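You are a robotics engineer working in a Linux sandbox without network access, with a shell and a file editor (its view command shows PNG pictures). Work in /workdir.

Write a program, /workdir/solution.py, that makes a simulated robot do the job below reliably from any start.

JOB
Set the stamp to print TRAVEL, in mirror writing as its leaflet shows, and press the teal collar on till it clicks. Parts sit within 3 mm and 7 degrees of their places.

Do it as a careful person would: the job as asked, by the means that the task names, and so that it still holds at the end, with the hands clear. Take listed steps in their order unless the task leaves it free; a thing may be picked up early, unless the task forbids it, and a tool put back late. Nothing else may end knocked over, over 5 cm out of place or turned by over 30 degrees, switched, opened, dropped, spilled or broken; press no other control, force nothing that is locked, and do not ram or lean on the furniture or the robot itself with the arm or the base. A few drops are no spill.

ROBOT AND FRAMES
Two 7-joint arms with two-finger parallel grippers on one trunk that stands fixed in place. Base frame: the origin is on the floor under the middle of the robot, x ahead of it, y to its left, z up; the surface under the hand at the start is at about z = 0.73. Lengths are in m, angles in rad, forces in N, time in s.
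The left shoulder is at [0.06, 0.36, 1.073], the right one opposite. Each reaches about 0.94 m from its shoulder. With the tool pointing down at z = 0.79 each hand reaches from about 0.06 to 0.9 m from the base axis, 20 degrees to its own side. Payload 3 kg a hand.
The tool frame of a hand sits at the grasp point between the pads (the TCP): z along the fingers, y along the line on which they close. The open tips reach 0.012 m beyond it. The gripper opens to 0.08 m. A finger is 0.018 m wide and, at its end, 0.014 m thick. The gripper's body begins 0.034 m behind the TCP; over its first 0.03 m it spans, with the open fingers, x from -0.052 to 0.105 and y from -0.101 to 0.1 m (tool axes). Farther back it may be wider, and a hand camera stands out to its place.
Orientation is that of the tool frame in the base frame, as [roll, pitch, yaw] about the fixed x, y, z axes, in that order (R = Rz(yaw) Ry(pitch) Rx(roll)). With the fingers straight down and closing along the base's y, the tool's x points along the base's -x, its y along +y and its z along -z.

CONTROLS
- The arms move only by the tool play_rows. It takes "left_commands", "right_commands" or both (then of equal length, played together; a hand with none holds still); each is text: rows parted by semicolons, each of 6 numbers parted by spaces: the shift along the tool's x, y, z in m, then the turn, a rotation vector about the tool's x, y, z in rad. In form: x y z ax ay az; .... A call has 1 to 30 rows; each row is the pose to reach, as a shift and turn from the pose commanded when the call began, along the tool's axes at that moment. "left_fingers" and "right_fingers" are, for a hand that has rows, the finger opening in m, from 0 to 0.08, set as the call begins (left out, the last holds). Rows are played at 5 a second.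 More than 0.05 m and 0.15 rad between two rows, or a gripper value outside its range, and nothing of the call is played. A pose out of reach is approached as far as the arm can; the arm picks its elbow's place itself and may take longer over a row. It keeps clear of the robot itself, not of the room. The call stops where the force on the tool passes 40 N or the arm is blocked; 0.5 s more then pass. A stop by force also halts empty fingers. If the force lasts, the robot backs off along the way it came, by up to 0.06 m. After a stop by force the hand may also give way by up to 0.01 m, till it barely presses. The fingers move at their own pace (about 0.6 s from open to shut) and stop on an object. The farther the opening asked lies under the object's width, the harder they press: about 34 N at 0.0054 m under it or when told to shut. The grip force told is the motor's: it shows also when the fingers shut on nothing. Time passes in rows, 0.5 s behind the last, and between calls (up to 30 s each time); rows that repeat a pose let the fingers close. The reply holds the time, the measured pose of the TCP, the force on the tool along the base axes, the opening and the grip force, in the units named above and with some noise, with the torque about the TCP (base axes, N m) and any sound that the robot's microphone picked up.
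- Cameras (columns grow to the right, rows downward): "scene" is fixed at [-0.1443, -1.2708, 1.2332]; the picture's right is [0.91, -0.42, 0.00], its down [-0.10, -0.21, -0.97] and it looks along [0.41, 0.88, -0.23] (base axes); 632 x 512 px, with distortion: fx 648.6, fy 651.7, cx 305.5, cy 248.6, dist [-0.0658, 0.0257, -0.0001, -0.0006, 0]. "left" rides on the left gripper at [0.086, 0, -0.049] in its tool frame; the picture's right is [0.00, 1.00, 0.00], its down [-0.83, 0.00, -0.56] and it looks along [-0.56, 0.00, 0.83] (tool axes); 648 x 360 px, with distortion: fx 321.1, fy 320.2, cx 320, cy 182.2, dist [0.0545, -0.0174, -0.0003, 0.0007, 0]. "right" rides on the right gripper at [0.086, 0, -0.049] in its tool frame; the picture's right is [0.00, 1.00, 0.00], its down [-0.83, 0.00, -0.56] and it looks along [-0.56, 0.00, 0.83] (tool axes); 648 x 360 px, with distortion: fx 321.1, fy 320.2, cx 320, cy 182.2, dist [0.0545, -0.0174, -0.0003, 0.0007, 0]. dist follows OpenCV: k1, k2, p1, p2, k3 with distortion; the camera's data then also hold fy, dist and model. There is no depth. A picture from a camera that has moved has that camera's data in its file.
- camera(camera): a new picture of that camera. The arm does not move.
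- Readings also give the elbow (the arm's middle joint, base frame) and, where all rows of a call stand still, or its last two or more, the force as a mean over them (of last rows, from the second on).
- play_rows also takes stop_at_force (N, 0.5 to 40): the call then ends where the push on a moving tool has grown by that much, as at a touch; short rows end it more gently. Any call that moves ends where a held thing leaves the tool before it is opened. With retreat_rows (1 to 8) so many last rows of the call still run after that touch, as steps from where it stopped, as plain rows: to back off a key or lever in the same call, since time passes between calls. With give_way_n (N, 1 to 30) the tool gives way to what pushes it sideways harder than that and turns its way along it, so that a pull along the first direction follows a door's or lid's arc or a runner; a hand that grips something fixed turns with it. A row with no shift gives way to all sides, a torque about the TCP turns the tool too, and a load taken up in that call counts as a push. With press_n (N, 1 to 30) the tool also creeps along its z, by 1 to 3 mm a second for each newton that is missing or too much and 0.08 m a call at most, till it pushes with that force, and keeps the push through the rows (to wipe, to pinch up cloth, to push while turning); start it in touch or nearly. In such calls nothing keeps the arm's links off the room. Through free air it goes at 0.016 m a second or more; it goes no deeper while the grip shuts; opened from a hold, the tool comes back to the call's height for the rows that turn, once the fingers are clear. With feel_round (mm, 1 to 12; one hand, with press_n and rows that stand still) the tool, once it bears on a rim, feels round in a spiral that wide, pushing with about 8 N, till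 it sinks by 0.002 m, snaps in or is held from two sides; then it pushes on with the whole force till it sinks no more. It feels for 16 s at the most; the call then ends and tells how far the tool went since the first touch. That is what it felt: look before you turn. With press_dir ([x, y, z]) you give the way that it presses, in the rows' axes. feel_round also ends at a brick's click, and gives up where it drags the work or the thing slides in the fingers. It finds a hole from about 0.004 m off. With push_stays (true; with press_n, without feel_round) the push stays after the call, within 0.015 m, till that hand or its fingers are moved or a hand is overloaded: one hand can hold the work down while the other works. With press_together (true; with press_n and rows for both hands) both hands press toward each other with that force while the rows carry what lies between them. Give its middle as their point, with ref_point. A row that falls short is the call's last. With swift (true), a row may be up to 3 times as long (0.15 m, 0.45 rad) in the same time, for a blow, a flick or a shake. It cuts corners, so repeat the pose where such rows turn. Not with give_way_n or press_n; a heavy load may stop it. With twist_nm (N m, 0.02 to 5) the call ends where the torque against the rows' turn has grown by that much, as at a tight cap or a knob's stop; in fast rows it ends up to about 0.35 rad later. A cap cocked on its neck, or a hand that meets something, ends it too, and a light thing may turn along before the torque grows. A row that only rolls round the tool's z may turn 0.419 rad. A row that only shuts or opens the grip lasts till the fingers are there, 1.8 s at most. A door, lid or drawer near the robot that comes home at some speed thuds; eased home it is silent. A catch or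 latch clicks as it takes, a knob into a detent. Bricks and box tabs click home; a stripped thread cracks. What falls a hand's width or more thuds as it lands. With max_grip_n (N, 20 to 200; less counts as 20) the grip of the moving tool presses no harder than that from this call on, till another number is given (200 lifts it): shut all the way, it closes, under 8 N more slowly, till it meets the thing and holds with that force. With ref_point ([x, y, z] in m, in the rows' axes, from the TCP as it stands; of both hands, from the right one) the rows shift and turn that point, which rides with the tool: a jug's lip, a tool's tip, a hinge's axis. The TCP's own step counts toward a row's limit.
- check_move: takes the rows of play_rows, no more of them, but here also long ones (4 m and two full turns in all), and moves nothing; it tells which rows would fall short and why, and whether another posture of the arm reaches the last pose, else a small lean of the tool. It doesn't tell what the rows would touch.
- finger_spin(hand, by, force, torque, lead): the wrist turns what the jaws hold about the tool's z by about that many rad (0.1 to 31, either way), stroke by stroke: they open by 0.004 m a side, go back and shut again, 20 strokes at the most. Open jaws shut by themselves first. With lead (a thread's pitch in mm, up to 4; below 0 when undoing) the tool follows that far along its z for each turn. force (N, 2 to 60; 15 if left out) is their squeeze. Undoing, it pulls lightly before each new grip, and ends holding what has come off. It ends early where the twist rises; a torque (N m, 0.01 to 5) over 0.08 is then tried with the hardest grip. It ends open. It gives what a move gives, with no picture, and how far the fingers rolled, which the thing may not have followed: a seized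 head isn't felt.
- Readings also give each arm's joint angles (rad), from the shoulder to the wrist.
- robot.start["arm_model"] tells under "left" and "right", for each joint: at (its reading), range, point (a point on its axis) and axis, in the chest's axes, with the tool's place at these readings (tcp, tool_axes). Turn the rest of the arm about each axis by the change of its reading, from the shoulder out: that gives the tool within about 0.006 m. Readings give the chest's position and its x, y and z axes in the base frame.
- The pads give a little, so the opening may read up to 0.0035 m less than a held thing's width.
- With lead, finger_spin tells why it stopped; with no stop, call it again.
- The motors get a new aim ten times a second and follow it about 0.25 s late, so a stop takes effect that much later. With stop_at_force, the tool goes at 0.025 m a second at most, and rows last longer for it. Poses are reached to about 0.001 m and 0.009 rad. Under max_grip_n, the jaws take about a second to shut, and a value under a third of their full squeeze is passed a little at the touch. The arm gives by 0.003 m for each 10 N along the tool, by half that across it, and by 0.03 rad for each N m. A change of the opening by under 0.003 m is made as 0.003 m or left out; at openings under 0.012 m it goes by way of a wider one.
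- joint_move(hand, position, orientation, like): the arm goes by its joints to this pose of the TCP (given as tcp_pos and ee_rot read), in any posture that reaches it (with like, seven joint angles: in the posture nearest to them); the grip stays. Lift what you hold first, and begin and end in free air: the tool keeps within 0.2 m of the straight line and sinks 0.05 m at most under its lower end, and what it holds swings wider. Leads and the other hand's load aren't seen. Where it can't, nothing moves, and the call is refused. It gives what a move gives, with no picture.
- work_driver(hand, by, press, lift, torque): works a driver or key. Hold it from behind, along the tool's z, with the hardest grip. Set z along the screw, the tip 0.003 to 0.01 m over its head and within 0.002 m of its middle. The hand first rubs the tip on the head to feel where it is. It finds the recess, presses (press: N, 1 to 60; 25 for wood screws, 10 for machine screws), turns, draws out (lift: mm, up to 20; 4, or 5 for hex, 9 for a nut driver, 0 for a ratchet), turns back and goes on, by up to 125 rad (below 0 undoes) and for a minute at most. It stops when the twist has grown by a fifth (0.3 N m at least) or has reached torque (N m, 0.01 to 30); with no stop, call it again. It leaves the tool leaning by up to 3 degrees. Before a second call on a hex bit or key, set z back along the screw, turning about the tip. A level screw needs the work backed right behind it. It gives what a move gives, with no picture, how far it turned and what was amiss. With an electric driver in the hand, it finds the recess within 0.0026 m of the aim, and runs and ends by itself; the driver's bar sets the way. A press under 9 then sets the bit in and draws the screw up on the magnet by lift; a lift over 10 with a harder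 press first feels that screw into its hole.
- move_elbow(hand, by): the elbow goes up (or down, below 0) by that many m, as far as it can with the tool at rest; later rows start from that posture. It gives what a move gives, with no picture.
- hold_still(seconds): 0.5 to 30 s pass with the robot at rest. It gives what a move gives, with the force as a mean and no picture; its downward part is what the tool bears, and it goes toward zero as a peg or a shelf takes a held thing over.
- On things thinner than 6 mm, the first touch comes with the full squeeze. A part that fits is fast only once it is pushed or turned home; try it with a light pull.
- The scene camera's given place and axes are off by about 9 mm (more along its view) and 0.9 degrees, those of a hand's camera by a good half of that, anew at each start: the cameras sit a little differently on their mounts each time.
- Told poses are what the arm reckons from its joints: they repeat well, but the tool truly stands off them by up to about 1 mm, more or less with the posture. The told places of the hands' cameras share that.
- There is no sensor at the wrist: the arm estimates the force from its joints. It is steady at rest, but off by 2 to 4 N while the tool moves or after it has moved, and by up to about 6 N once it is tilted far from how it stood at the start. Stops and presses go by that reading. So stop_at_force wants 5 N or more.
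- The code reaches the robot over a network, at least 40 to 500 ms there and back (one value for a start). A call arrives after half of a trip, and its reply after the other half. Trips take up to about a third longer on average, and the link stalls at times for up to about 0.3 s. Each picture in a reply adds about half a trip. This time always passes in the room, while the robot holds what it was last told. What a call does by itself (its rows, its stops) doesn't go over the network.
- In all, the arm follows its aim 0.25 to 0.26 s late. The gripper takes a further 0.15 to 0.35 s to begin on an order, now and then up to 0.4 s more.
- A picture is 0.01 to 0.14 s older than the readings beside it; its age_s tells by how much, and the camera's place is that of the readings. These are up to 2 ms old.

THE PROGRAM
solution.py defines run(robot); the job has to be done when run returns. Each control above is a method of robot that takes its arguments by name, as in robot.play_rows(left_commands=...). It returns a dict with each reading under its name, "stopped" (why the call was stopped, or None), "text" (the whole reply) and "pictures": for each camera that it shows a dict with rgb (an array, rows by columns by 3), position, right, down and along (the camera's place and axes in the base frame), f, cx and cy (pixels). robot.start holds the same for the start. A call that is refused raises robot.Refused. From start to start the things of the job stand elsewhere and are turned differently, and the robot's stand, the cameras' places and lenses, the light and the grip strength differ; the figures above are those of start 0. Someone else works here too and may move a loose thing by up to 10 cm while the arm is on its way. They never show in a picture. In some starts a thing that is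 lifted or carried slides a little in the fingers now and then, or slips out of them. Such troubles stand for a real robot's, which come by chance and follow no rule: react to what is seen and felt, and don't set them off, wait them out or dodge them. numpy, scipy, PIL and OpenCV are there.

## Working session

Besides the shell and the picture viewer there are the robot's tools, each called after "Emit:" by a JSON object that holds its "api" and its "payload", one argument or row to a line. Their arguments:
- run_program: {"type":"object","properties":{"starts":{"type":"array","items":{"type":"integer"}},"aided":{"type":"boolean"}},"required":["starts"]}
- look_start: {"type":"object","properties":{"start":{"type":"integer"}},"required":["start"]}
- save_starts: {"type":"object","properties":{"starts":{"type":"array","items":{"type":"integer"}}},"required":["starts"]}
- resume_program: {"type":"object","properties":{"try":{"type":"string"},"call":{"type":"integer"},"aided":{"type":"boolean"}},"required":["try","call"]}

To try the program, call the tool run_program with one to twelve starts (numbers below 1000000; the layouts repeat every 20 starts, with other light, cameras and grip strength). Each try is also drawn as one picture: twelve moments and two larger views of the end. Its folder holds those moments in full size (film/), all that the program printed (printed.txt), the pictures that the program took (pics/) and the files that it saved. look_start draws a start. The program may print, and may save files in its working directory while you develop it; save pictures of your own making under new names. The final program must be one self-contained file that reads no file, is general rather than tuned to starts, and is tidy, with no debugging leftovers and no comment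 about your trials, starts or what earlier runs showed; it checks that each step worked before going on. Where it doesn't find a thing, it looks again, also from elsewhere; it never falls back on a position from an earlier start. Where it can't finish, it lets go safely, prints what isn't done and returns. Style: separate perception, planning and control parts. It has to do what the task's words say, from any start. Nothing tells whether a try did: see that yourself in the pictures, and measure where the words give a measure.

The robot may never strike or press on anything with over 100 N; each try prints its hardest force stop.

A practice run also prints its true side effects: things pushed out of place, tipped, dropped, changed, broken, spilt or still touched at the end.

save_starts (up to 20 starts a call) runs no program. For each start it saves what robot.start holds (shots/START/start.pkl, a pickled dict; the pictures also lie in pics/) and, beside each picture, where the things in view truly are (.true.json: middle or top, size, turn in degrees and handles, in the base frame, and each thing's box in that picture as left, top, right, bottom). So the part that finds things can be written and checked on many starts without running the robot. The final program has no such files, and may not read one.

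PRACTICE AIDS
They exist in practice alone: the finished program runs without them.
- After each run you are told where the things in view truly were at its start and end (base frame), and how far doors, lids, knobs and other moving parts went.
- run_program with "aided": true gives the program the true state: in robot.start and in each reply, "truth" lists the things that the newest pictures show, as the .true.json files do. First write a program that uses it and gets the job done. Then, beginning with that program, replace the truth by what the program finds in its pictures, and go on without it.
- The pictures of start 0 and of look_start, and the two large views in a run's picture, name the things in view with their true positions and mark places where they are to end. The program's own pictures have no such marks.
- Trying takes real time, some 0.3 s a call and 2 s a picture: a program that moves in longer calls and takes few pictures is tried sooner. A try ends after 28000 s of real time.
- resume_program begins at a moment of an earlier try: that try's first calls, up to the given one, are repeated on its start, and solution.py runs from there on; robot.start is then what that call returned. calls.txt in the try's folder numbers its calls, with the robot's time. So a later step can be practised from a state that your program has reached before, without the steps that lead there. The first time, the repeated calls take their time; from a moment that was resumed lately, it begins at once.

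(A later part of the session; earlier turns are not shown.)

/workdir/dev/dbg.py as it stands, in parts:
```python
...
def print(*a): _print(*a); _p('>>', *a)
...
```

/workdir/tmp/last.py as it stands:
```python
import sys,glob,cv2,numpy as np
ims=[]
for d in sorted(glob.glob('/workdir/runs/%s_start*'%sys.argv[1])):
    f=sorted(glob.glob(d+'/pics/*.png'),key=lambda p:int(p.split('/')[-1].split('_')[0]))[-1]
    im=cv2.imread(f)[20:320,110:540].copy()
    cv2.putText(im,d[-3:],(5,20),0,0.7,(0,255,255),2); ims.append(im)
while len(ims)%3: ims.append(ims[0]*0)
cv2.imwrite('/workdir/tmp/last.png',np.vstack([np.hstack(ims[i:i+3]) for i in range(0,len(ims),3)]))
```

View /workdir/tmp/last.png

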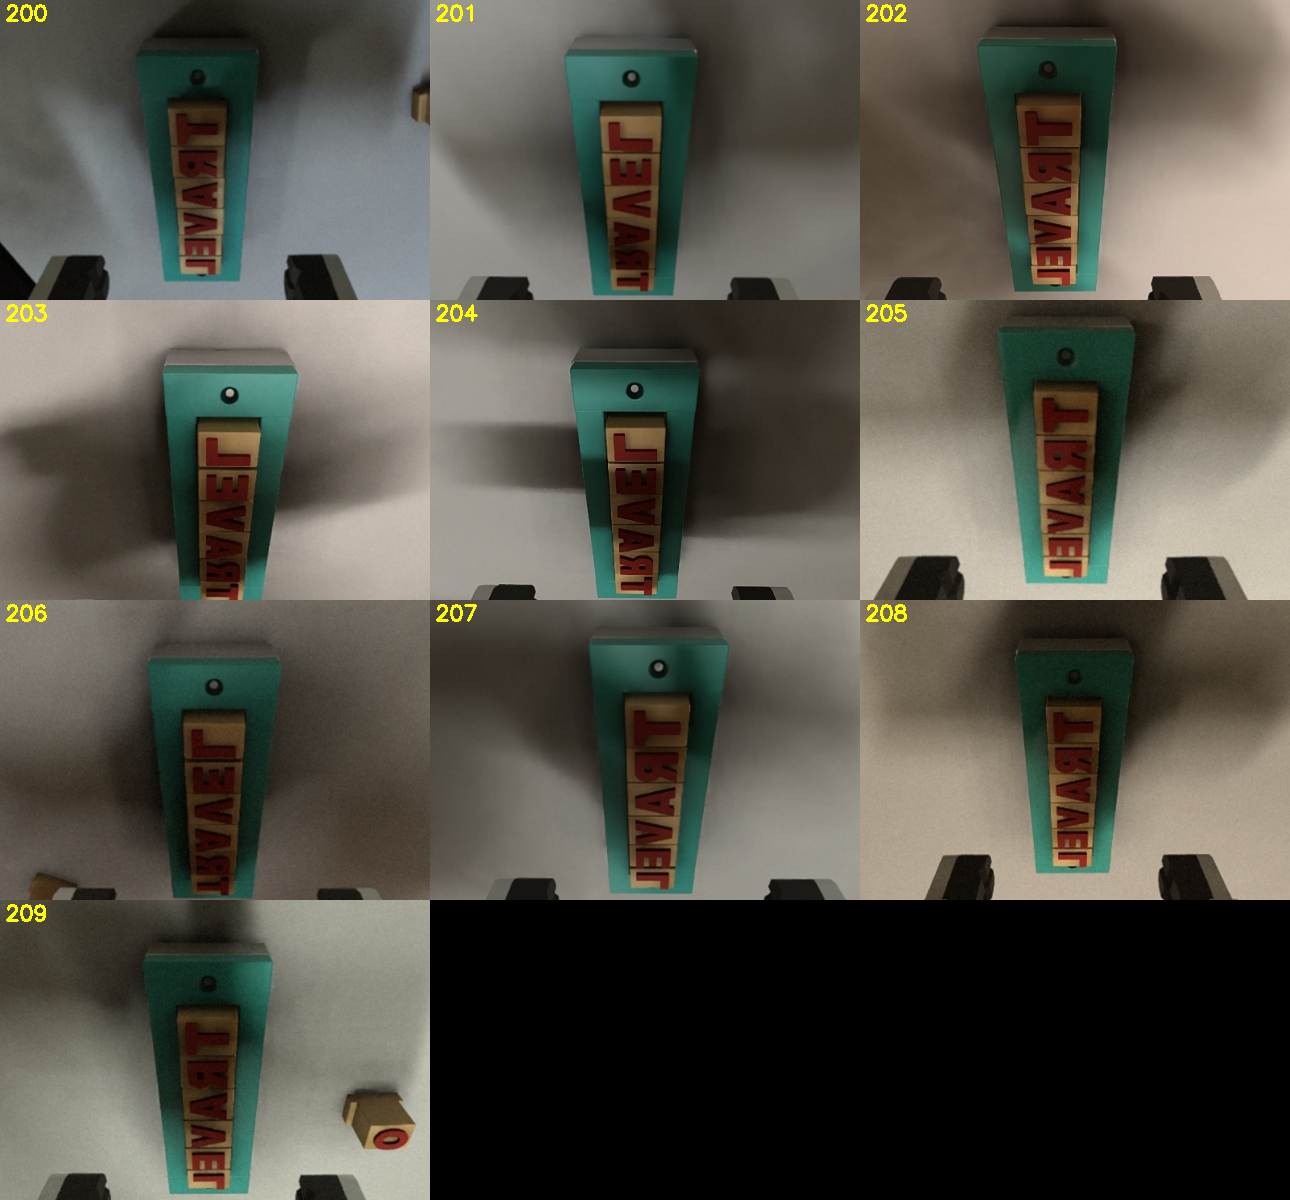

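Emit:
{"api": "run_program", "payload": {
  "starts": [210,211,212,213,214,215,216,217,218,219]
}}

```text
start 210: the program ran to its end; ended at 480 s after 254 calls; force stops 0; side effects: none; picture: runs/023_start210/film.png
truly, at the start (base frame, m): type holder middle [0.454, -0.071, 0.743], turned 7.0 degrees; letter l block middle [0.537, 0.153, 0.744], turned -104.0 degrees; letter e block middle [0.459, 0.198, 0.744], turned -28.0 degrees; letter v block middle [0.565, 0.097, 0.744], turned 148.0 degrees; letter a block middle [0.306, 0.253, 0.744], turned -127.0 degrees; letter r block middle [0.334, 0.149, 0.744], turned 84.0 degrees; letter t block middle [0.623, 0.445, 0.744], turned -40.0 degrees; locking collar middle [0.433, 0.067, 0.734], turned -169.0 degrees; stamp leaflet middle [0.713, 0.154, 0.863], turned -89.0 degrees; letter s block middle [0.502, 0.415, 0.744], turned -85.0 degrees; letter o block middle [0.552, -0.14, 0.744], turned -96.0 degrees; tape hub middle [0.484, -0.303, 0.757], turned -90.0 degrees
truly, at the end (base frame, m): type holder middle [0.454, -0.071, 0.743], turned 7.0 degrees; letter l block middle [0.414, -0.076, 0.756], turned 7.0 degrees; letter e block middle [0.429, -0.074, 0.756], turned 7.0 degrees; letter v block middle [0.445, -0.072, 0.756], turned 7.0 degrees; letter a block middle [0.463, -0.07, 0.756], turned 7.0 degrees; letter r block middle [0.48, -0.067, 0.756], turned 7.0 degrees; letter t block middle [0.497, -0.066, 0.756], turned 7.0 degrees; locking collar middle [0.454, -0.071, 0.755], turned -172.0 degrees; tape hub middle [0.4, -0.387, 0.757], turned -90.0 degrees; tape hub middle [0.484, -0.387, 0.757], turned -90.0 degrees; letter s block middle [0.502, 0.415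, 0.744], turned -85.0 degrees; hub block middle [0.442, -0.345, 0.739], turned -90.0 degrees; tape hub middle [0.4, -0.303, 0.757], turned -90.0 degrees; tape hub middle [0.484, -0.303, 0.757], turned -90.0 degrees; dispenser leaflet middle [0.731, -0.56, 0.863], turned -90.0 degrees
The stamp is set to TRAVEL and its collar has clicked.

start 211: the program ran to its end; ended at 490 s after 229 calls; force stops 0; side effects: none; picture: runs/023_start211/film.png
truly, at the start (base frame, m): type holder middle [0.476, 0.126, 0.743], turned -117.0 degrees; letter l block middle [0.328, 0.051, 0.744], turned 53.0 degrees; letter e block middle [0.492, 0.24, 0.744], turned 152.0 degrees; letter v block middle [0.45, -0.041, 0.744], turned 72.0 degrees; letter a block middle [0.567, 0.263, 0.744], turned 104.0 degrees; letter r block middle [0.565, 0.075, 0.744], turned -161.0 degrees; letter t block middle [0.59, 0.364, 0.744], turned 46.0 degrees; locking collar middle [0.578, -0.056, 0.734], turned 96.0 degrees; letter s block middle [0.502, 0.365, 0.744], turned -85.0 degrees; stamp leaflet middle [0.747, 0.153, 0.863], turned -84.0 degrees; letter o block middle [0.552, -0.19, 0.744], turned -96.0 degrees
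truly, at the end (base frame, m): type holder middle [0.476, 0.127, 0.743], turned -117.0 degrees; letter l block middle [0.457, 0.09, 0.756], turned 63.0 degrees; letter e block middle [0.464, 0.104, 0.756], turned 63.0 degrees; letter v block middle [0.472, 0.118, 0.756], turned 63.0 degrees; letter a block middle [0.48, 0.134, 0.756], turned 63.0 degrees; letter r block middle [0.488, 0.15, 0.756], turned 63.0 degrees; letter t block middle [0.496, 0.164, 0.756], turned 63.0 degrees; locking collar middle [0.476, 0.127, 0.755], turned 63.0 degrees; tape hub middle [0.4, -0.437, 0.757], turned -90.0 degrees; tape hub middle [0.484, -0.437, 0.757], turned -90.0 degrees; tape hub middle [0.4, -0.353, 0.757], turned -90.0 degrees; hub block middle [0.442, -0.395, 0.739], turned -90.0 degrees; tape hub middle [0.484, -0.353, 0.757], turned -90.0 degrees; letter s block middle [0.502, 0.365, 0.744], turned -85.0 degrees; dispenser leaflet middle [0.731, -0.61, 0.863], turned -90.0 degrees
The stamp is set to TRAVEL and its collar has clicked.

start 212: the program ran to its end; ended at 437 s after 245 calls; force stops 0; side effects: none; picture: runs/023_start212/film.png
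truly, at the start (base frame, m): type holder middle [0.611, 0.251, 0.743], turned 95.0 degrees; letter l block middle [0.429, 0.219, 0.744], turned -115.0 degrees; letter e block middle [0.633, 0.373, 0.744], turned -115.0 degrees; letter v block middle [0.648, 0.146, 0.744], turned 153.0 degrees; letter a block middle [0.609, 0.059, 0.744], turned -52.0 degrees; letter r block middle [0.545, 0.24, 0.744], turned 83.0 degrees; letter t block middle [0.502, 0.275, 0.744], turned 157.0 degrees; locking collar middle [0.449, 0.003, 0.734], turned 101.0 degrees; letter s block middle [0.552, 0.415, 0.744], turned -85.0 degrees; letter o block middle [0.602, -0.14, 0.744], turned -96.0 degrees; stamp leaflet middle [0.82, 0.124, 0.863], turned -100.0 degrees; tape hub middle [0.534, -0.303, 0.757], turned -90.0 degrees
truly, at the end (base frame, m): type holder middle [0.611, 0.252, 0.743], turned 95.0 degrees; letter l block middle [0.615, 0.21, 0.756], turned 95.0 degrees; letter e block middle [0.613, 0.226, 0.756], turned 95.0 degrees; letter v block middle [0.612, 0.242, 0.756], turned 95.0 degrees; letter a block middle [0.61, 0.26, 0.756], turned 95.0 degrees; letter r block middle [0.609, 0.277, 0.756], turned 95.0 degrees; letter t block middle [0.607, 0.294, 0.756], turned 95.0 degrees; locking collar middle [0.611, 0.252, 0.755], turned 95.0 degrees; tape hub middle [0.45, -0.387, 0.757], turned -90.0 degrees; tape hub middle [0.534, -0.387, 0.757], turned -90.0 degrees; letter s block middle [0.552, 0.415, 0.744], turned -85.0 degrees; tape hub middle [0.45, -0.303, 0.757], turned -90.0 degrees; hub block middle [0.492, -0.345, 0.739], turned -90.0 degrees; tape hub middle [0.534, -0.303, 0.757], turned -90.0 degrees; dispenser leaflet middle [0.781, -0.56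, 0.863], turned -90.0 degrees
Again, as the L slipped out of the fingers.
The stamp is set to TRAVEL and its collar has clicked.

start 213: the program ran to its end; ended at 455 s after 225 calls; force stops 0; side effects: none; picture: runs/023_start213/film.png
truly, at the start (base frame, m): type holder middle [0.476, 0.156, 0.743], turned -94.0 degrees; letter l block middle [0.402, 0.262, 0.744], turned -3.0 degrees; letter e block middle [0.591, 0.255, 0.744], turned -172.0 degrees; letter v block middle [0.62, 0.181, 0.744], turned 87.0 degrees; letter a block middle [0.553, 0.152, 0.744], turned 137.0 degrees; letter r block middle [0.482, 0.044, 0.744], turned -97.0 degrees; letter t block middle [0.546, 0.234, 0.744], turned -101.0 degrees; locking collar middle [0.566, -0.011, 0.734], turned 71.0 degrees; letter s block middle [0.552, 0.415, 0.744], turned -85.0 degrees; letter o block middle [0.602, -0.14, 0.744], turned -96.0 degrees; stamp leaflet middle [0.799, 0.205, 0.863], turned -80.0 degrees; tape hub middle [0.534, -0.303, 0.757], turned -90.0 degrees
truly, at the end (base frame, m): type holder middle [0.476, 0.156, 0.743], turned -94.0 degrees; letter l block middle [0.473, 0.114, 0.756], turned 85.0 degrees; letter e block middle [0.474, 0.131, 0.756], turned 85.0 degrees; letter v block middle [0.475, 0.147, 0.756], turned 85.0 degrees; letter a block middle [0.477, 0.165, 0.756], turned 85.0 degrees; letter r block middle [0.479, 0.182, 0.756], turned 85.0 degrees; letter t block middle [0.48, 0.199, 0.756], turned 85.0 degrees; locking collar middle [0.476, 0.156, 0.755], turned 85.0 degrees; tape hub middle [0.45, -0.387, 0.757], turned -90.0 degrees; tape hub middle [0.534, -0.387, 0.757], turned -90.0 degrees; letter s block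 middle [0.552, 0.415, 0.744], turned -85.0 degrees; tape hub middle [0.45, -0.303, 0.757], turned -90.0 degrees; hub block middle [0.492, -0.345, 0.739], turned -90.0 degrees; tape hub middle [0.534, -0.303, 0.757], turned -90.0 degrees; dispenser leaflet middle [0.781, -0.56, 0.863], turned -90.0 degrees
The stamp is set to TRAVEL and its collar has clicked.

start 214: the program ran to its end; ended at 410 s after 220 calls; force stops 0; side effects: none; picture: runs/023_start214/film.png
truly, at the start (base frame, m): type holder middle [0.381, 0.055, 0.743], turned -171.0 degrees; letter l block middle [0.559, 0.203, 0.744], turned -16.0 degrees; letter e block middle [0.565, 0.054, 0.744], turned -102.0 degrees; letter v block middle [0.482, -0.012, 0.744], turned -145.0 degrees; letter a block middle [0.599, 0.139, 0.744], turned -36.0 degrees; letter r block middle [0.485, 0.075, 0.744], turned 83.0 degrees; letter t block middle [0.495, -0.097, 0.744], turned -146.0 degrees; locking collar middle [0.404, -0.206, 0.734], turned 25.0 degrees; letter o block middle [0.552, -0.24, 0.744], turned -96.0 degrees; letter s block middle [0.502, 0.315, 0.744], turned -85.0 degrees; tape hub middle [0.484, -0.403, 0.757], turned -90.0 degrees; tape hub middle [0.4, -0.403, 0.757], turned -90.0 degrees; stamp leaflet middle [0.777, 0.07, 0.863], turned -91.0 degrees; hub block middle [0.442, -0.445, 0.739], turned -90.0 degrees; tape hub middle [0.484, -0.487, 0.757], turned -90.0 degrees
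truly, at the end (base frame, m): type holder middle [0.381, 0.055, 0.743], turned -171.0 degrees; letter l block middle [0.339, 0.049, 0.756], turned 9.0 degrees; letter e block middle [0.356, 0.051, 0.756], turned 9.0 degrees; letter v block middle [0.372, 0.054, 0.756], turned 9.0 degrees; letter a block middle [0.39, 0.057, 0.756], turned 9.0 degrees; letter r block middle [0.407, 0.059, 0.756], turned 9.0 degrees; letter t block middle [0.423, 0.062, 0.756], turned 9.0 degrees; locking collar middle [0.381, 0.055, 0.755], turned 9.0 degrees; tape hub middle [0.4, -0.487, 0.757], turned -90.0 degrees; tape hub middle [0.484, -0.487, 0.757], turned -90.0 degrees; tape hub middle [0.4, -0.403, 0.757], turned -90.0 degrees; tape hub middle [0.484, -0.403, 0.757], turned -90.0 degrees; hub block middle [0.442, -0.445, 0.739], turned -90.0 degrees; letter s block middle [0.502, 0.315, 0.744], turned -85.0 degrees; dispenser leaflet middle [0.731, -0.66, 0.863], turned -90.0 degrees; letter o block middle [0.552, -0.24, 0.744], turned -96.0 degrees
The stamp is set to TRAVEL and its collar has clicked.

start 215: the program ran to its end; ended at 570 s after 254 calls; force stops 0; side effects: none; picture: runs/023_start215/film.png
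truly, at the start (base frame, m): type holder middle [0.375, -0.014, 0.743], turned 178.0 degrees; letter l block middle [0.443, 0.066, 0.744], turned 62.0 degrees; letter e block middle [0.502, 0.096, 0.744], turned -109.0 degrees; letter v block middle [0.571, 0.083, 0.744], turned -105.0 degrees; letter a block middle [0.504, 0.042, 0.744], turned 89.0 degrees; letter r block middle [0.47, -0.249, 0.744], turned -120.0 degrees; letter t block middle [0.48, 0.215, 0.744], turned 57.0 degrees; locking collar middle [0.322, -0.167, 0.734], turned 105.0 degrees; letter s block middle [0.502, 0.265, 0.744], turned -85.0 degrees; letter o block middle [0.552, -0.29, 0.744], turned -96.0 degrees; stamp leaflet middle [0.745, 0.087, 0.863], turned -83.0 degrees; tape hub middle [0.484, -0.453, 0.757], turned -90.0 degrees; hub block middle [0.442, -0.495, 0.739], turned -90.0 degrees
truly, at the end (base frame, m): type holder middle [0.375, -0.013, 0.743], turned 178.0 degrees; letter l block middle [0.418, -0.015, 0.756], turned 178.0 degrees; letter e block middle [0.401, -0.014, 0.756], turned 178.0 degrees; letter v block middle [0.385, -0.013, 0.756], turned 178.0 degrees; letter a block middle [0.367, -0.013, 0.756], turned 178.0 degrees; letter r block middle [0.35, -0.012, 0.756], turned 178.0 degrees; letter t block middle [0.333, -0.012, 0.756], turned 178.0 degrees; locking collar middle [0.375, -0.013, 0.755], turned 178.0 degrees; tape hub middle [0.4, -0.537, 0.757], turned -90.0 degrees; tape hub middle [0.4, -0.453, 0.757], turned -90.0 degrees; tape hub middle [0.484, -0.537, 0.757], turned -90.0 degrees; tape hub middle [0.484, -0.453, 0.757], turned -90.0 degrees; hub block middle [0.442, -0.495, 0.739], turned -90.0 degrees; letter o block middle [0.552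, -0.29, 0.744], turned -96.0 degrees; letter s block middle [0.502, 0.265, 0.744], turned -85.0 degrees
Again, as the T slipped out of the fingers.
The stamp is set to TRAVEL and its collar has clicked.

start 216: the program ran to its end; ended at 681 s after 295 calls; force stops 0; side effects: none; picture: runs/023_start216/film.png
truly, at the start (base frame, m): type holder middle [0.556, 0.009, 0.743], turned 112.0 degrees; letter l block middle [0.567, -0.111, 0.744], turned -89.0 degrees; letter e block middle [0.531, 0.255, 0.744], turned -171.0 degrees; letter v block middle [0.499, -0.106, 0.744], turned 80.0 degrees; letter a block middle [0.456, -0.037, 0.744], turned 12.0 degrees; letter r block middle [0.422, -0.356, 0.744], turned -12.0 degrees; letter t block middle [0.633, -0.172, 0.744], turned 21.0 degrees; locking collar middle [0.388, -0.076, 0.734], turned -74.0 degrees; letter s block middle [0.552, 0.215, 0.744], turned -85.0 degrees; letter o block middle [0.602, -0.34, 0.744], turned -96.0 degrees; stamp leaflet middle [0.792, -0.074, 0.863], turned -96.0 degrees; tape hub middle [0.534, -0.503, 0.757], turned -90.0 degrees; tape hub middle [0.45, -0.503, 0.757], turned -90.0 degrees
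truly, at the end (base frame, m): type holder middle [0.556, 0.009, 0.743], turned 112.0 degrees; letter l block middle [0.572, -0.029, 0.756], turned 112.0 degrees; letter e block middle [0.566, -0.014, 0.756], turned 112.0 degrees; letter v block middle [0.56, 0.001, 0.756], turned 111.0 degrees; letter a block middle [0.553, 0.018, 0.756], turned 111.0 degrees; letter r block middle [0.547, 0.034, 0.756], turned 111.0 degrees; letter t block middle [0.541, 0.049, 0.756], turned 111.0 degrees; locking collar middle [0.556, 0.009, 0.755], turned -69.0 degrees; tape hub middle [0.45, -0.503, 0.757], turned -90.0 degrees; tape hub middle [0.534, -0.503, 0.757], turned -90.0 degrees; hub block middle [0.492, -0.545, 0.739], turned -90.0 degrees; letter o block middle [0.602, -0.34, 0.744], turned -96.0 degrees
Again, as the T slipped out of the fingers.
Again, as the fingers did not find the R.
Again, as the R has slid in the fingers.
Again, as the R slipped out of the fingers.
The stamp is set to TRAVEL and its collar has clicked.

start 217: the program ran to its end; ended at 420 s after 221 calls; force stops 0; side effects: none; picture: runs/023_start217/film.png
truly, at the start (base frame, m): type holder middle [0.537, -0.097, 0.743], turned -141.0 degrees; letter l block middle [0.346, 0.126, 0.744], turned -32.0 degrees; letter e block middle [0.564, 0.149, 0.744], turned -152.0 degrees; letter v block middle [0.652, -0.306, 0.744], turned -6.0 degrees; letter a block middle [0.411, -0.029, 0.744], turned 93.0 degrees; letter r block middle [0.513, 0.087, 0.744], turned 94.0 degrees; letter t block middle [0.455, 0.038, 0.744], turned 36.0 degrees; locking collar middle [0.346, -0.209, 0.734], turned -133.0 degrees; letter o block middle [0.552, -0.29, 0.744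], turned -96.0 degrees; letter s block middle [0.502, 0.265, 0.744], turned -85.0 degrees; tape hub middle [0.484, -0.453, 0.757], turned -90.0 degrees; tape hub middle [0.4, -0.453, 0.757], turned -90.0 degrees; stamp leaflet middle [0.725, 0.071, 0.863], turned -91.0 degrees; hub block middle [0.442, -0.495, 0.739], turned -90.0 degrees; tape hub middle [0.484, -0.537, 0.757], turned -90.0 degrees
truly, at the end (base frame, m): type holder middle [0.546, -0.035, 0.743], turned -149.0 degrees; letter l block middle [0.509, -0.056, 0.756], turned 31.0 degrees; letter e block middle [0.523, -0.048, 0.756], turned 31.0 degrees; letter v block middle [0.538, -0.039, 0.756], turned 31.0 degrees; letter a block middle [0.553, -0.03, 0.756], turned 31.0 degrees; letter r block middle [0.568, -0.022, 0.756], turned 31.0 degrees; letter t block middle [0.582, -0.013, 0.756], turned 31.0 degrees; locking collar middle [0.546, -0.035, 0.755], turned -149.0 degrees; tape hub middle [0.4, -0.537, 0.757], turned -90.0 degrees; tape hub middle [0.4, -0.453, 0.757], turned -90.0 degrees; tape hub middle [0.484, -0.537, 0.757], turned -90.0 degrees; tape hub middle [0.484, -0.453, 0.757], turned -90.0 degrees; hub block middle [0.442, -0.495, 0.739], turned -90.0 degrees; letter s block middle [0.502, 0.265, 0.744], turned -85.0 degrees; letter o block middle [0.552, -0.29, 0.744], turned -96.0 degrees
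Again, as the holder was not where it had been.
The stamp is set to TRAVEL and its collar has clicked.

start 218: the program ran to its end; ended at 838 s after 379 calls; force stops 0; side effects: none; picture: runs/023_start218/film.png
truly, at the start (base frame, m): type holder middle [0.509, 0.033, 0.743], turned 97.0 degrees; letter l block middle [0.383, 0.139, 0.744], turned -48.0 degrees; letter e block middle [0.506, 0.164, 0.744], turned -87.0 degrees; letter v block middle [0.445, -0.266, 0.744], turned -124.0 degrees; letter a block middle [0.524, 0.367, 0.744], turned -116.0 degrees; letter r block middle [0.453, -0.12, 0.744], turned -41.0 degrees; letter t block middle [0.373, 0.21, 0.744], turned 158.0 degrees; locking collar middle [0.352, -0.111, 0.734], turned 62.0 degrees; stamp leaflet middle [0.673, 0.138, 0.863], turned -95.0 degrees; letter s block middle [0.502, 0.315, 0.744], turned -85.0 degrees; letter o block middle [0.552, -0.24, 0.744], turned -96.0 degrees
truly, at the end (base frame, m): type holder middle [0.468, 0.032, 0.743], turned 96.0 degrees; letter l block middle [0.473, -0.01, 0.756], turned 96.0 degrees; letter e block middle [0.471, 0.006, 0.756], turned 96.0 degrees; letter v block middle [0.47, 0.022, 0.756], turned 96.0 degrees; letter a block middle [0.468, 0.04, 0.756], turned 96.0 degrees; letter r block middle [0.466, 0.057, 0.756], turned 96.0 degrees; letter t block middle [0.464, 0.074, 0.756], turned 96.0 degrees; locking collar middle [0.468, 0.032, 0.755], turned 96.0 degrees; tape hub middle [0.4, -0.487, 0.757], turned -90.0 degrees; tape hub middle [0.484, -0.487, 0.757], turned -90.0 degrees; tape hub middle [0.4, -0.403, 0.757], turned -90.0 degrees; tape hub middle [0.484, -0.403, 0.757], turned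 -90.0 degrees; hub block middle [0.442, -0.445, 0.739], turned -90.0 degrees; letter s block middle [0.502, 0.315, 0.744], turned -85.0 degrees; dispenser leaflet middle [0.731, -0.66, 0.863], turned -90.0 degrees; letter o block middle [0.552, -0.24, 0.744], turned -96.0 degrees
Again, as the A slipped out of the fingers.
Again, as the V slipped out of the fingers.
Again, as the L slipped out of the fingers.
The stamp is set to TRAVEL and its collar has clicked.

start 219: the program ran to its end; ended at 489 s after 238 calls; force stops 0; side effects: none; picture: runs/023_start219/film.png
truly, at the start (base frame, m): type holder middle [0.417, 0.06, 0.743], turned -13.0 degrees; letter l block middle [0.299, 0.029, 0.744], turned 158.0 degrees; letter e block middle [0.464, -0.078, 0.744], turned -72.0 degrees; letter v block middle [0.46, 0.243, 0.744], turned -63.0 degrees; letter r block middle [0.55, 0.002, 0.744], turned 41.0 degrees; letter t block middle [0.528, 0.207, 0.744], turned 141.0 degrees; locking collar middle [0.379, -0.171, 0.734], turned 28.0 degrees; letter o block middle [0.552, -0.24, 0.744], turned -96.0 degrees; letter s block middle [0.502, 0.315, 0.744], turned -85.0 degrees; stamp leaflet middle [0.694, 0.02, 0.863], turned -92.0 degrees; tape hub middle [0.484, -0.403, 0.757], turned -90.0 degrees; tape hub middle [0.4, -0.403, 0.757], turned -90.0 degrees; hub block middle [0.442, -0.445, 0.739], turned -90.0 degrees; tape hub middle [0.484, -0.487, 0.757], turned -90.0 degrees; tape hub middle [0.4, -0.487, 0.757], turned -90.0 degrees
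truly, at the end (base frame, m): type holder middle [0.417, 0.06, 0.743], turned -14.0 degrees; letter l block middle [0.458, 0.05, 0.756], turned 166.0 degrees; letter e block middle [0.442, 0.054, 0.756], turned 166.0 degrees; letter v block middle [0.426, 0.058, 0.756], turned 166.0 degrees; letter a block middle [0.409, 0.062, 0.756], turned 166.0 degrees; letter r block middle [0.392, 0.067, 0.756], turned 166.0 degrees; letter t block middle [0.376, 0.07, 0.756], turned 166.0 degrees; locking collar middle [0.417, 0.06, 0.755], turned 166.0 degrees; tape hub middle [0.4, -0.487, 0.757], turned -90.0 degrees; tape hub middle [0.484, -0.487, 0.757], turned -90.0 degrees; tape hub middle [0.4, -0.403, 0.757], turned -90.0 degrees; tape hub middle [0.484, -0.403, 0.757], turned -90.0 degrees; hub block middle [0.442, -0.445, 0.739], turned -90.0 degrees; letter s block middle [0.502, 0.315, 0.744], turned -85.0 degrees; dispenser leaflet middle [0.731, -0.66, 0.863], turned -90.0 degrees; letter o block middle [0.552, -0.24, 0.744], turned -96.0 degrees
Again, as the fingers did not find the R.
The stamp is set to TRAVEL and its collar has clicked.
```

```bash
cd /workdir && python3 tmp/last.py 023 && cat > tmp/meas.py <<'E'
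import numpy as np
# holder x y yaw ; L E V A R T (x y yaw) ; collar (x y yaw), copied from the runs' end lines
D={210:"454 -71 7 414 -76 7 429 -74 7 445 -72 7 463 -70 7 480 -67 7 497 -66 7 454 -71 -172",
211:"476 127 -117 457 90 63 464 104 63 472 118 63 480 134 63 488 150 63 496 164 63 476 127 63",
212:"611 252 95 615 210 95 613 226 95 612 242 95 610 260 95 609 277 95 607 294 95 611 252 95",
213:"476 156 -94 473 114 85 474 131 85 475 147 85 477 165 85 479 182 85 480 199 85 476 156 85",
214:"381 55 -171 339 49 9 356 51 9 372 54 9 390 57 9 407 59 9 423 62 9 381 55 9",
215:"375 -13 178 418 -15 178 401 -14 178 385 -13 178 367 -13 178 350 -12 178 333 -12 178 375 -13 178",
216:"556 9 112 572 -29 112 566 -14 112 560 1 111 553 18 111 547 34 111 541 49 111 556 9 -69",
217:"546 -35 -149 509 -56 31 523 -48 31 538 -39 31 553 -30 31 568 -22 31 582 -13 31 546 -35 -149",
218:"468 32 96 473 -10 96 471 6 96 470 22 96 468 40 96 466 57 96 464 74 96 468 32 96",
219:"417 60 -14 458 50 166 442 54 166 426 58 166 409 62 166 392 67 166 376 70 166 417 60 166",
200:"379 302 77 370 261 77 373 276 77 377 292 77 381 310 77 384 327 77 388 343 77 379 302 -103",
201:"361 8 69 346 -31 70 352 -17 70 358 -1 70 364 16 70 370 32 69 376 47 69 361 8 -110",
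202:"509 192 44 479 163 43 490 174 43 502 185 43 515 198 43 528 209 43 540 221 44 509 192 -136",
203:"508 -36 156 547 -53 156 532 -46 157 516 -39 156 500 -32 156 484 -25 156 469 -18 156 508 -36 -23",
204:"503 173 4 461 171 4 477 172 4 494 173 4 511 174 4 529 175 4 545 176 4 503 173 -176",
205:"418 39 -63 436 1 116 429 15 116 422 30 116 414 46 116 406 62 116 399 77 116 418 39 -64",
206:"471 124 -54 496 90 126 486 103 126 477 117 126 466 131 126 456 145 126 446 158 126 471 124 126",
207:"438 46 -130 411 13 51 421 26 50 432 39 50 443 53 50 454 66 50 465 79 50 438 46 50",
208:"461 134 -60 482 98 120 474 112 120 465 126 120 456 142 120 448 157 120 440 171 120 461 134 -60",
209:"464 -201 -99 457 -244 82 460 -228 82 462 -211 81 465 -193 81 468 -176 81 470 -159 81 464 -201 81"}
X=np.array([-42.1,-25.5,-9,8.9,26.1,42.7,0])
for k,v in sorted(D.items()):
    a=np.array(v.split(),float).reshape(-1,3); h,p=a[0],a[1:]
    y=h[2]+(180 if abs((p[0,2]-h[2]+180)%360-180)>90 else 0); c,s=np.cos(np.radians(y)),np.sin(np.radians(y))
    d=p[:,:2]-h[:2]; e=np.hypot(d@[c,s]-X,d@[-s,c]); print(k,'worst mm %.1f'%e.max(),'worst deg',abs((p[:,2]-y+90)%180-90).max())
E
python3 tmp/meas.py; md5sum solution.py tmp/solution_v1.py; grep -n "open(\|pickle\|truth\|print(" solution.py
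```

```text
200 worst mm 1.2 worst deg 0.0
201 worst mm 1.2 worst deg 1.0
202 worst mm 1.2 worst deg 1.0
203 worst mm 0.8 worst deg 1.0
204 worst mm 1.0 worst deg 0.0
205 worst mm 1.4 worst deg 1.0
206 worst mm 0.8 worst deg 0.0
207 worst mm 0.8 worst deg 1.0
208 worst mm 0.6 worst deg 0.0
209 worst mm 1.8 worst deg 1.0
210 worst mm 1.8 worst deg 1.0
211 worst mm 1.2 worst deg 0.0
212 worst mm 1.1 worst deg 0.0
213 worst mm 1.2 worst deg 1.0
214 worst mm 0.7 worst deg 0.0
215 worst mm 1.1 worst deg 0.0
216 worst mm 1.1 worst deg 1.0
217 worst mm 1.2 worst deg 0.0
218 worst mm 1.5 worst deg 0.0
219 worst mm 0.8 worst deg 0.0
e1c1421813b55f03534101f13f50f577  solution.py
e1c1421813b55f03534101f13f50f577  tmp/solution_v1.py
689:    def footprint(self):
2014:                print("Again, as %s." % setback)
2033:        print("The stamp is set to %s and its collar has clicked." % WORD)
2037:        print("Not done: %s." % "; ".join([*undone, str(trouble)]))
2042:            print("The hand stays where it is, as %s." % trouble)
```

View /workdir/tmp/last.png

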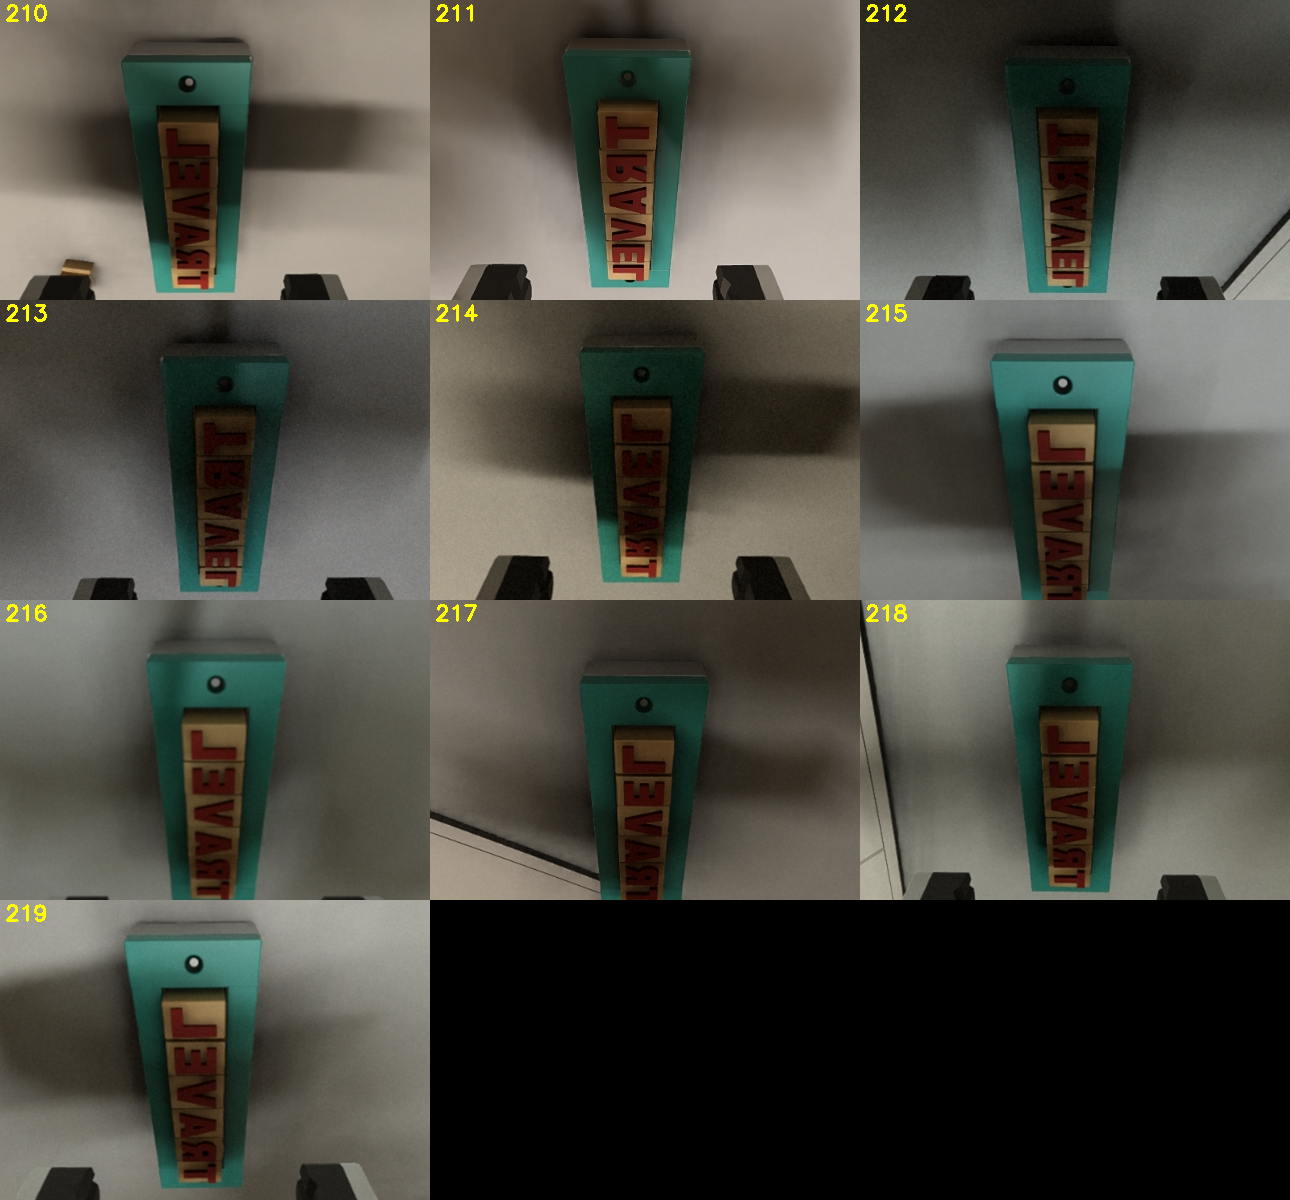

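```bash
cd /workdir && for s in 022_start202 022_start204 023_start216 023_start219 023_start217; do echo "== $s"; ls runs/$s/pics/*.png | xargs -n1 basename | tr '\n' ' '; echo; done; cut -c1-170 runs/023_start219/calls.txt | sed -n 55,100p
```

```text
== 022_start202
000_left.png 000_right.png 000_scene.png 004_left.png 006_left.png 009_left.png 011_left.png 014_left.png 016_left.png 025_right.png 027_right.png 030_right.png 032_right.png 035_right.png 037_right.png 046_left.png 058_left.png 061_left.png 063_left.png 066_left.png 068_left.png 071_left.png 077_left.png 093_left.png 095_left.png 105_left.png 107_left.png 110_left.png 112_left.png 118_left.png 124_left.png 149_left.png 152_left.png 162_left.png 165_left.png 173_left.png 192_left.png 194_left.png 201_left.png 213_left.png 215_left.png 221_left.png 239_left.png 241_left.png 248_left.png 260_left.png 262_left.png 268_left.png 293_left.png 
== 022_start204
000_left.png 000_right.png 000_scene.png 004_left.png 006_left.png 009_left.png 011_left.png 014_left.png 016_left.png 025_right.png 027_right.png 030_right.png 032_right.png 035_right.png 037_right.png 047_left.png 050_left.png 052_left.png 055_left.png 057_left.png 064_left.png 079_left.png 082_left.png 090_left.png 092_left.png 094_left.png 097_left.png 101_left.png 106_left.png 123_left.png 127_left.png 137_left.png 139_left.png 145_left.png 164_left.png 166_left.png 172_left.png 188_left.png 191_left.png 197_left.png 210_left.png 212_left.png 217_left.png 232_left.png 236_left.png 243_left.png 268_left.png 
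== 023_start216
000_left.png 000_right.png 000_scene.png 004_left.png 006_left.png 009_left.png 011_left.png 014_left.png 016_left.png 025_right.png 027_right.png 030_right.png 032_right.png 035_right.png 037_right.png 041_right.png 044_right.png 046_right.png 049_right.png 053_right.png 059_right.png 067_right.png 069_right.png 072_right.png 074_right.png 078_right.png 081_right.png 083_right.png 086_right.png 098_right.png 100_right.png 106_right.png 119_right.png 122_right.png 129_right.png 132_right.png 134_right.png 136_right.png 142_right.png 149_right.png 155_right.png 157_right.png 165_right.png 167_right.png 170_right.png 172_right.png 175_right.png 181_right.png 194_right.png 196_right.png 201_right.png 217_right.png 219_right.png 225_right.png 239_right.png 245_left.png 255_left.png 257_left.png 259_left.png 261_left.png 264_left.png 266_left.png 272_left.png 284_left.png 289_right.png 297_right.png 305_right.png 309_right.png 314_right.png 332_right.png 
== 023_start219
000_left.png 000_right.png 000_scene.png 004_left.png 006_left.png 009_left.png 011_left.png 014_left.png 016_left.png 025_right.png 027_right.png 030_right.png 032_right.png 035_right.png 037_right.png 041_right.png 044_right.png 046_right.png 049_right.png 051_right.png 058_right.png 083_right.png 086_right.png 094_right.png 097_right.png 099_right.png 102_right.png 106_right.png 117_right.png 119_right.png 126_right.png 140_right.png 142_right.png 149_right.png 160_right.png 162_right.png 168_right.png 188_right.png 190_right.png 196_right.png 207_right.png 210_right.png 218_right.png 238_right.png 240_right.png 247_right.png 270_right.png 
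== 023_start217
000_left.png 000_right.png 000_scene.png 004_left.png 006_left.png 009_left.png 011_left.png 014_left.png 016_left.png 025_right.png 027_right.png 030_right.png 032_right.png 035_right.png 037_right.png 041_right.png 044_right.png 046_right.png 049_right.png 052_right.png 054_right.png 058_right.png 061_right.png 063_right.png 066_right.png 070_right.png 075_right.png 097_right.png 099_right.png 105_right.png 121_right.png 123_right.png 129_right.png 141_right.png 144_right.png 150_right.png 164_right.png 166_right.png 173_right.png 185_right.png 189_right.png 196_right.png 221_right.png 223_right.png 229_right.png 250_right.png 
55 148.6 s play_rows
56 149.6 s play_rows
57 153.6 s play_rows
58 154.6 s play_rows
59 155.6 s play_rows
60 156.6 s play_rows
61 157.6 s play_rows
62 160.4 s play_rows
63 161.8 s play_rows
64 163.2 s play_rows
65 164.7 s play_rows
66 166.3 s play_rows
67 166.6 s camera
68 173.5 s play_rows
69 173.8 s camera
70 175.3 s play_rows
71 177.9 s play_rows
72 179.3 s play_rows
73 181.1 s play_rows
74 182.7 s play_rows
75 187.5 s play_rows
76 187.8 s camera
77 192.6 s play_rows
78 192.9 s camera
79 197.7 s play_rows
80 198.0 s camera
81 202.9 s play_rows
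82 203.2 s camera
83 210.5 s play_rows
84 213.9 s play_rows
85 214.2 s camera
86 215.7 s play_rows
87 218.3 s play_rows
88 219.3 s play_rows
89 220.7 s play_rows
90 222.9 s play_rows
91 225.5 s play_rows
92 228.5 s play_rows
93 229.9 s play_rows
94 231.7 s play_rows
95 231.9 s camera
96 233.4 s play_rows
97 233.7 s camera
98 235.2 s play_rows
99 237.8 s play_rows
100 239.0 s play_rows
```

```bash
cd /workdir && python3 - <<'E'
import cv2,numpy as np
rows=[('022_start202',['095_left','105_left','118_left']),('022_start204',['082_left','090_left','101_left']),('023_start219',['086_right','094_right','106_right']),('023_start216',['122_right','129_right','142_right']),('023_start217',['046_right','049_right','058_right'])]
out=[]
for d,fs in rows:
    r=[]
    for f in fs:
        im=cv2.resize(cv2.imread(f'runs/{d}/pics/{f}.png'),(486,270)); cv2.putText(im,d[-3:]+' '+f,(5,18),0,0.6,(0,255,255),2); r.append(im)
    out.append(np.hstack(r))
cv2.imwrite('tmp/miss.png',np.vstack(out))
E
```

```text
(no output)
```

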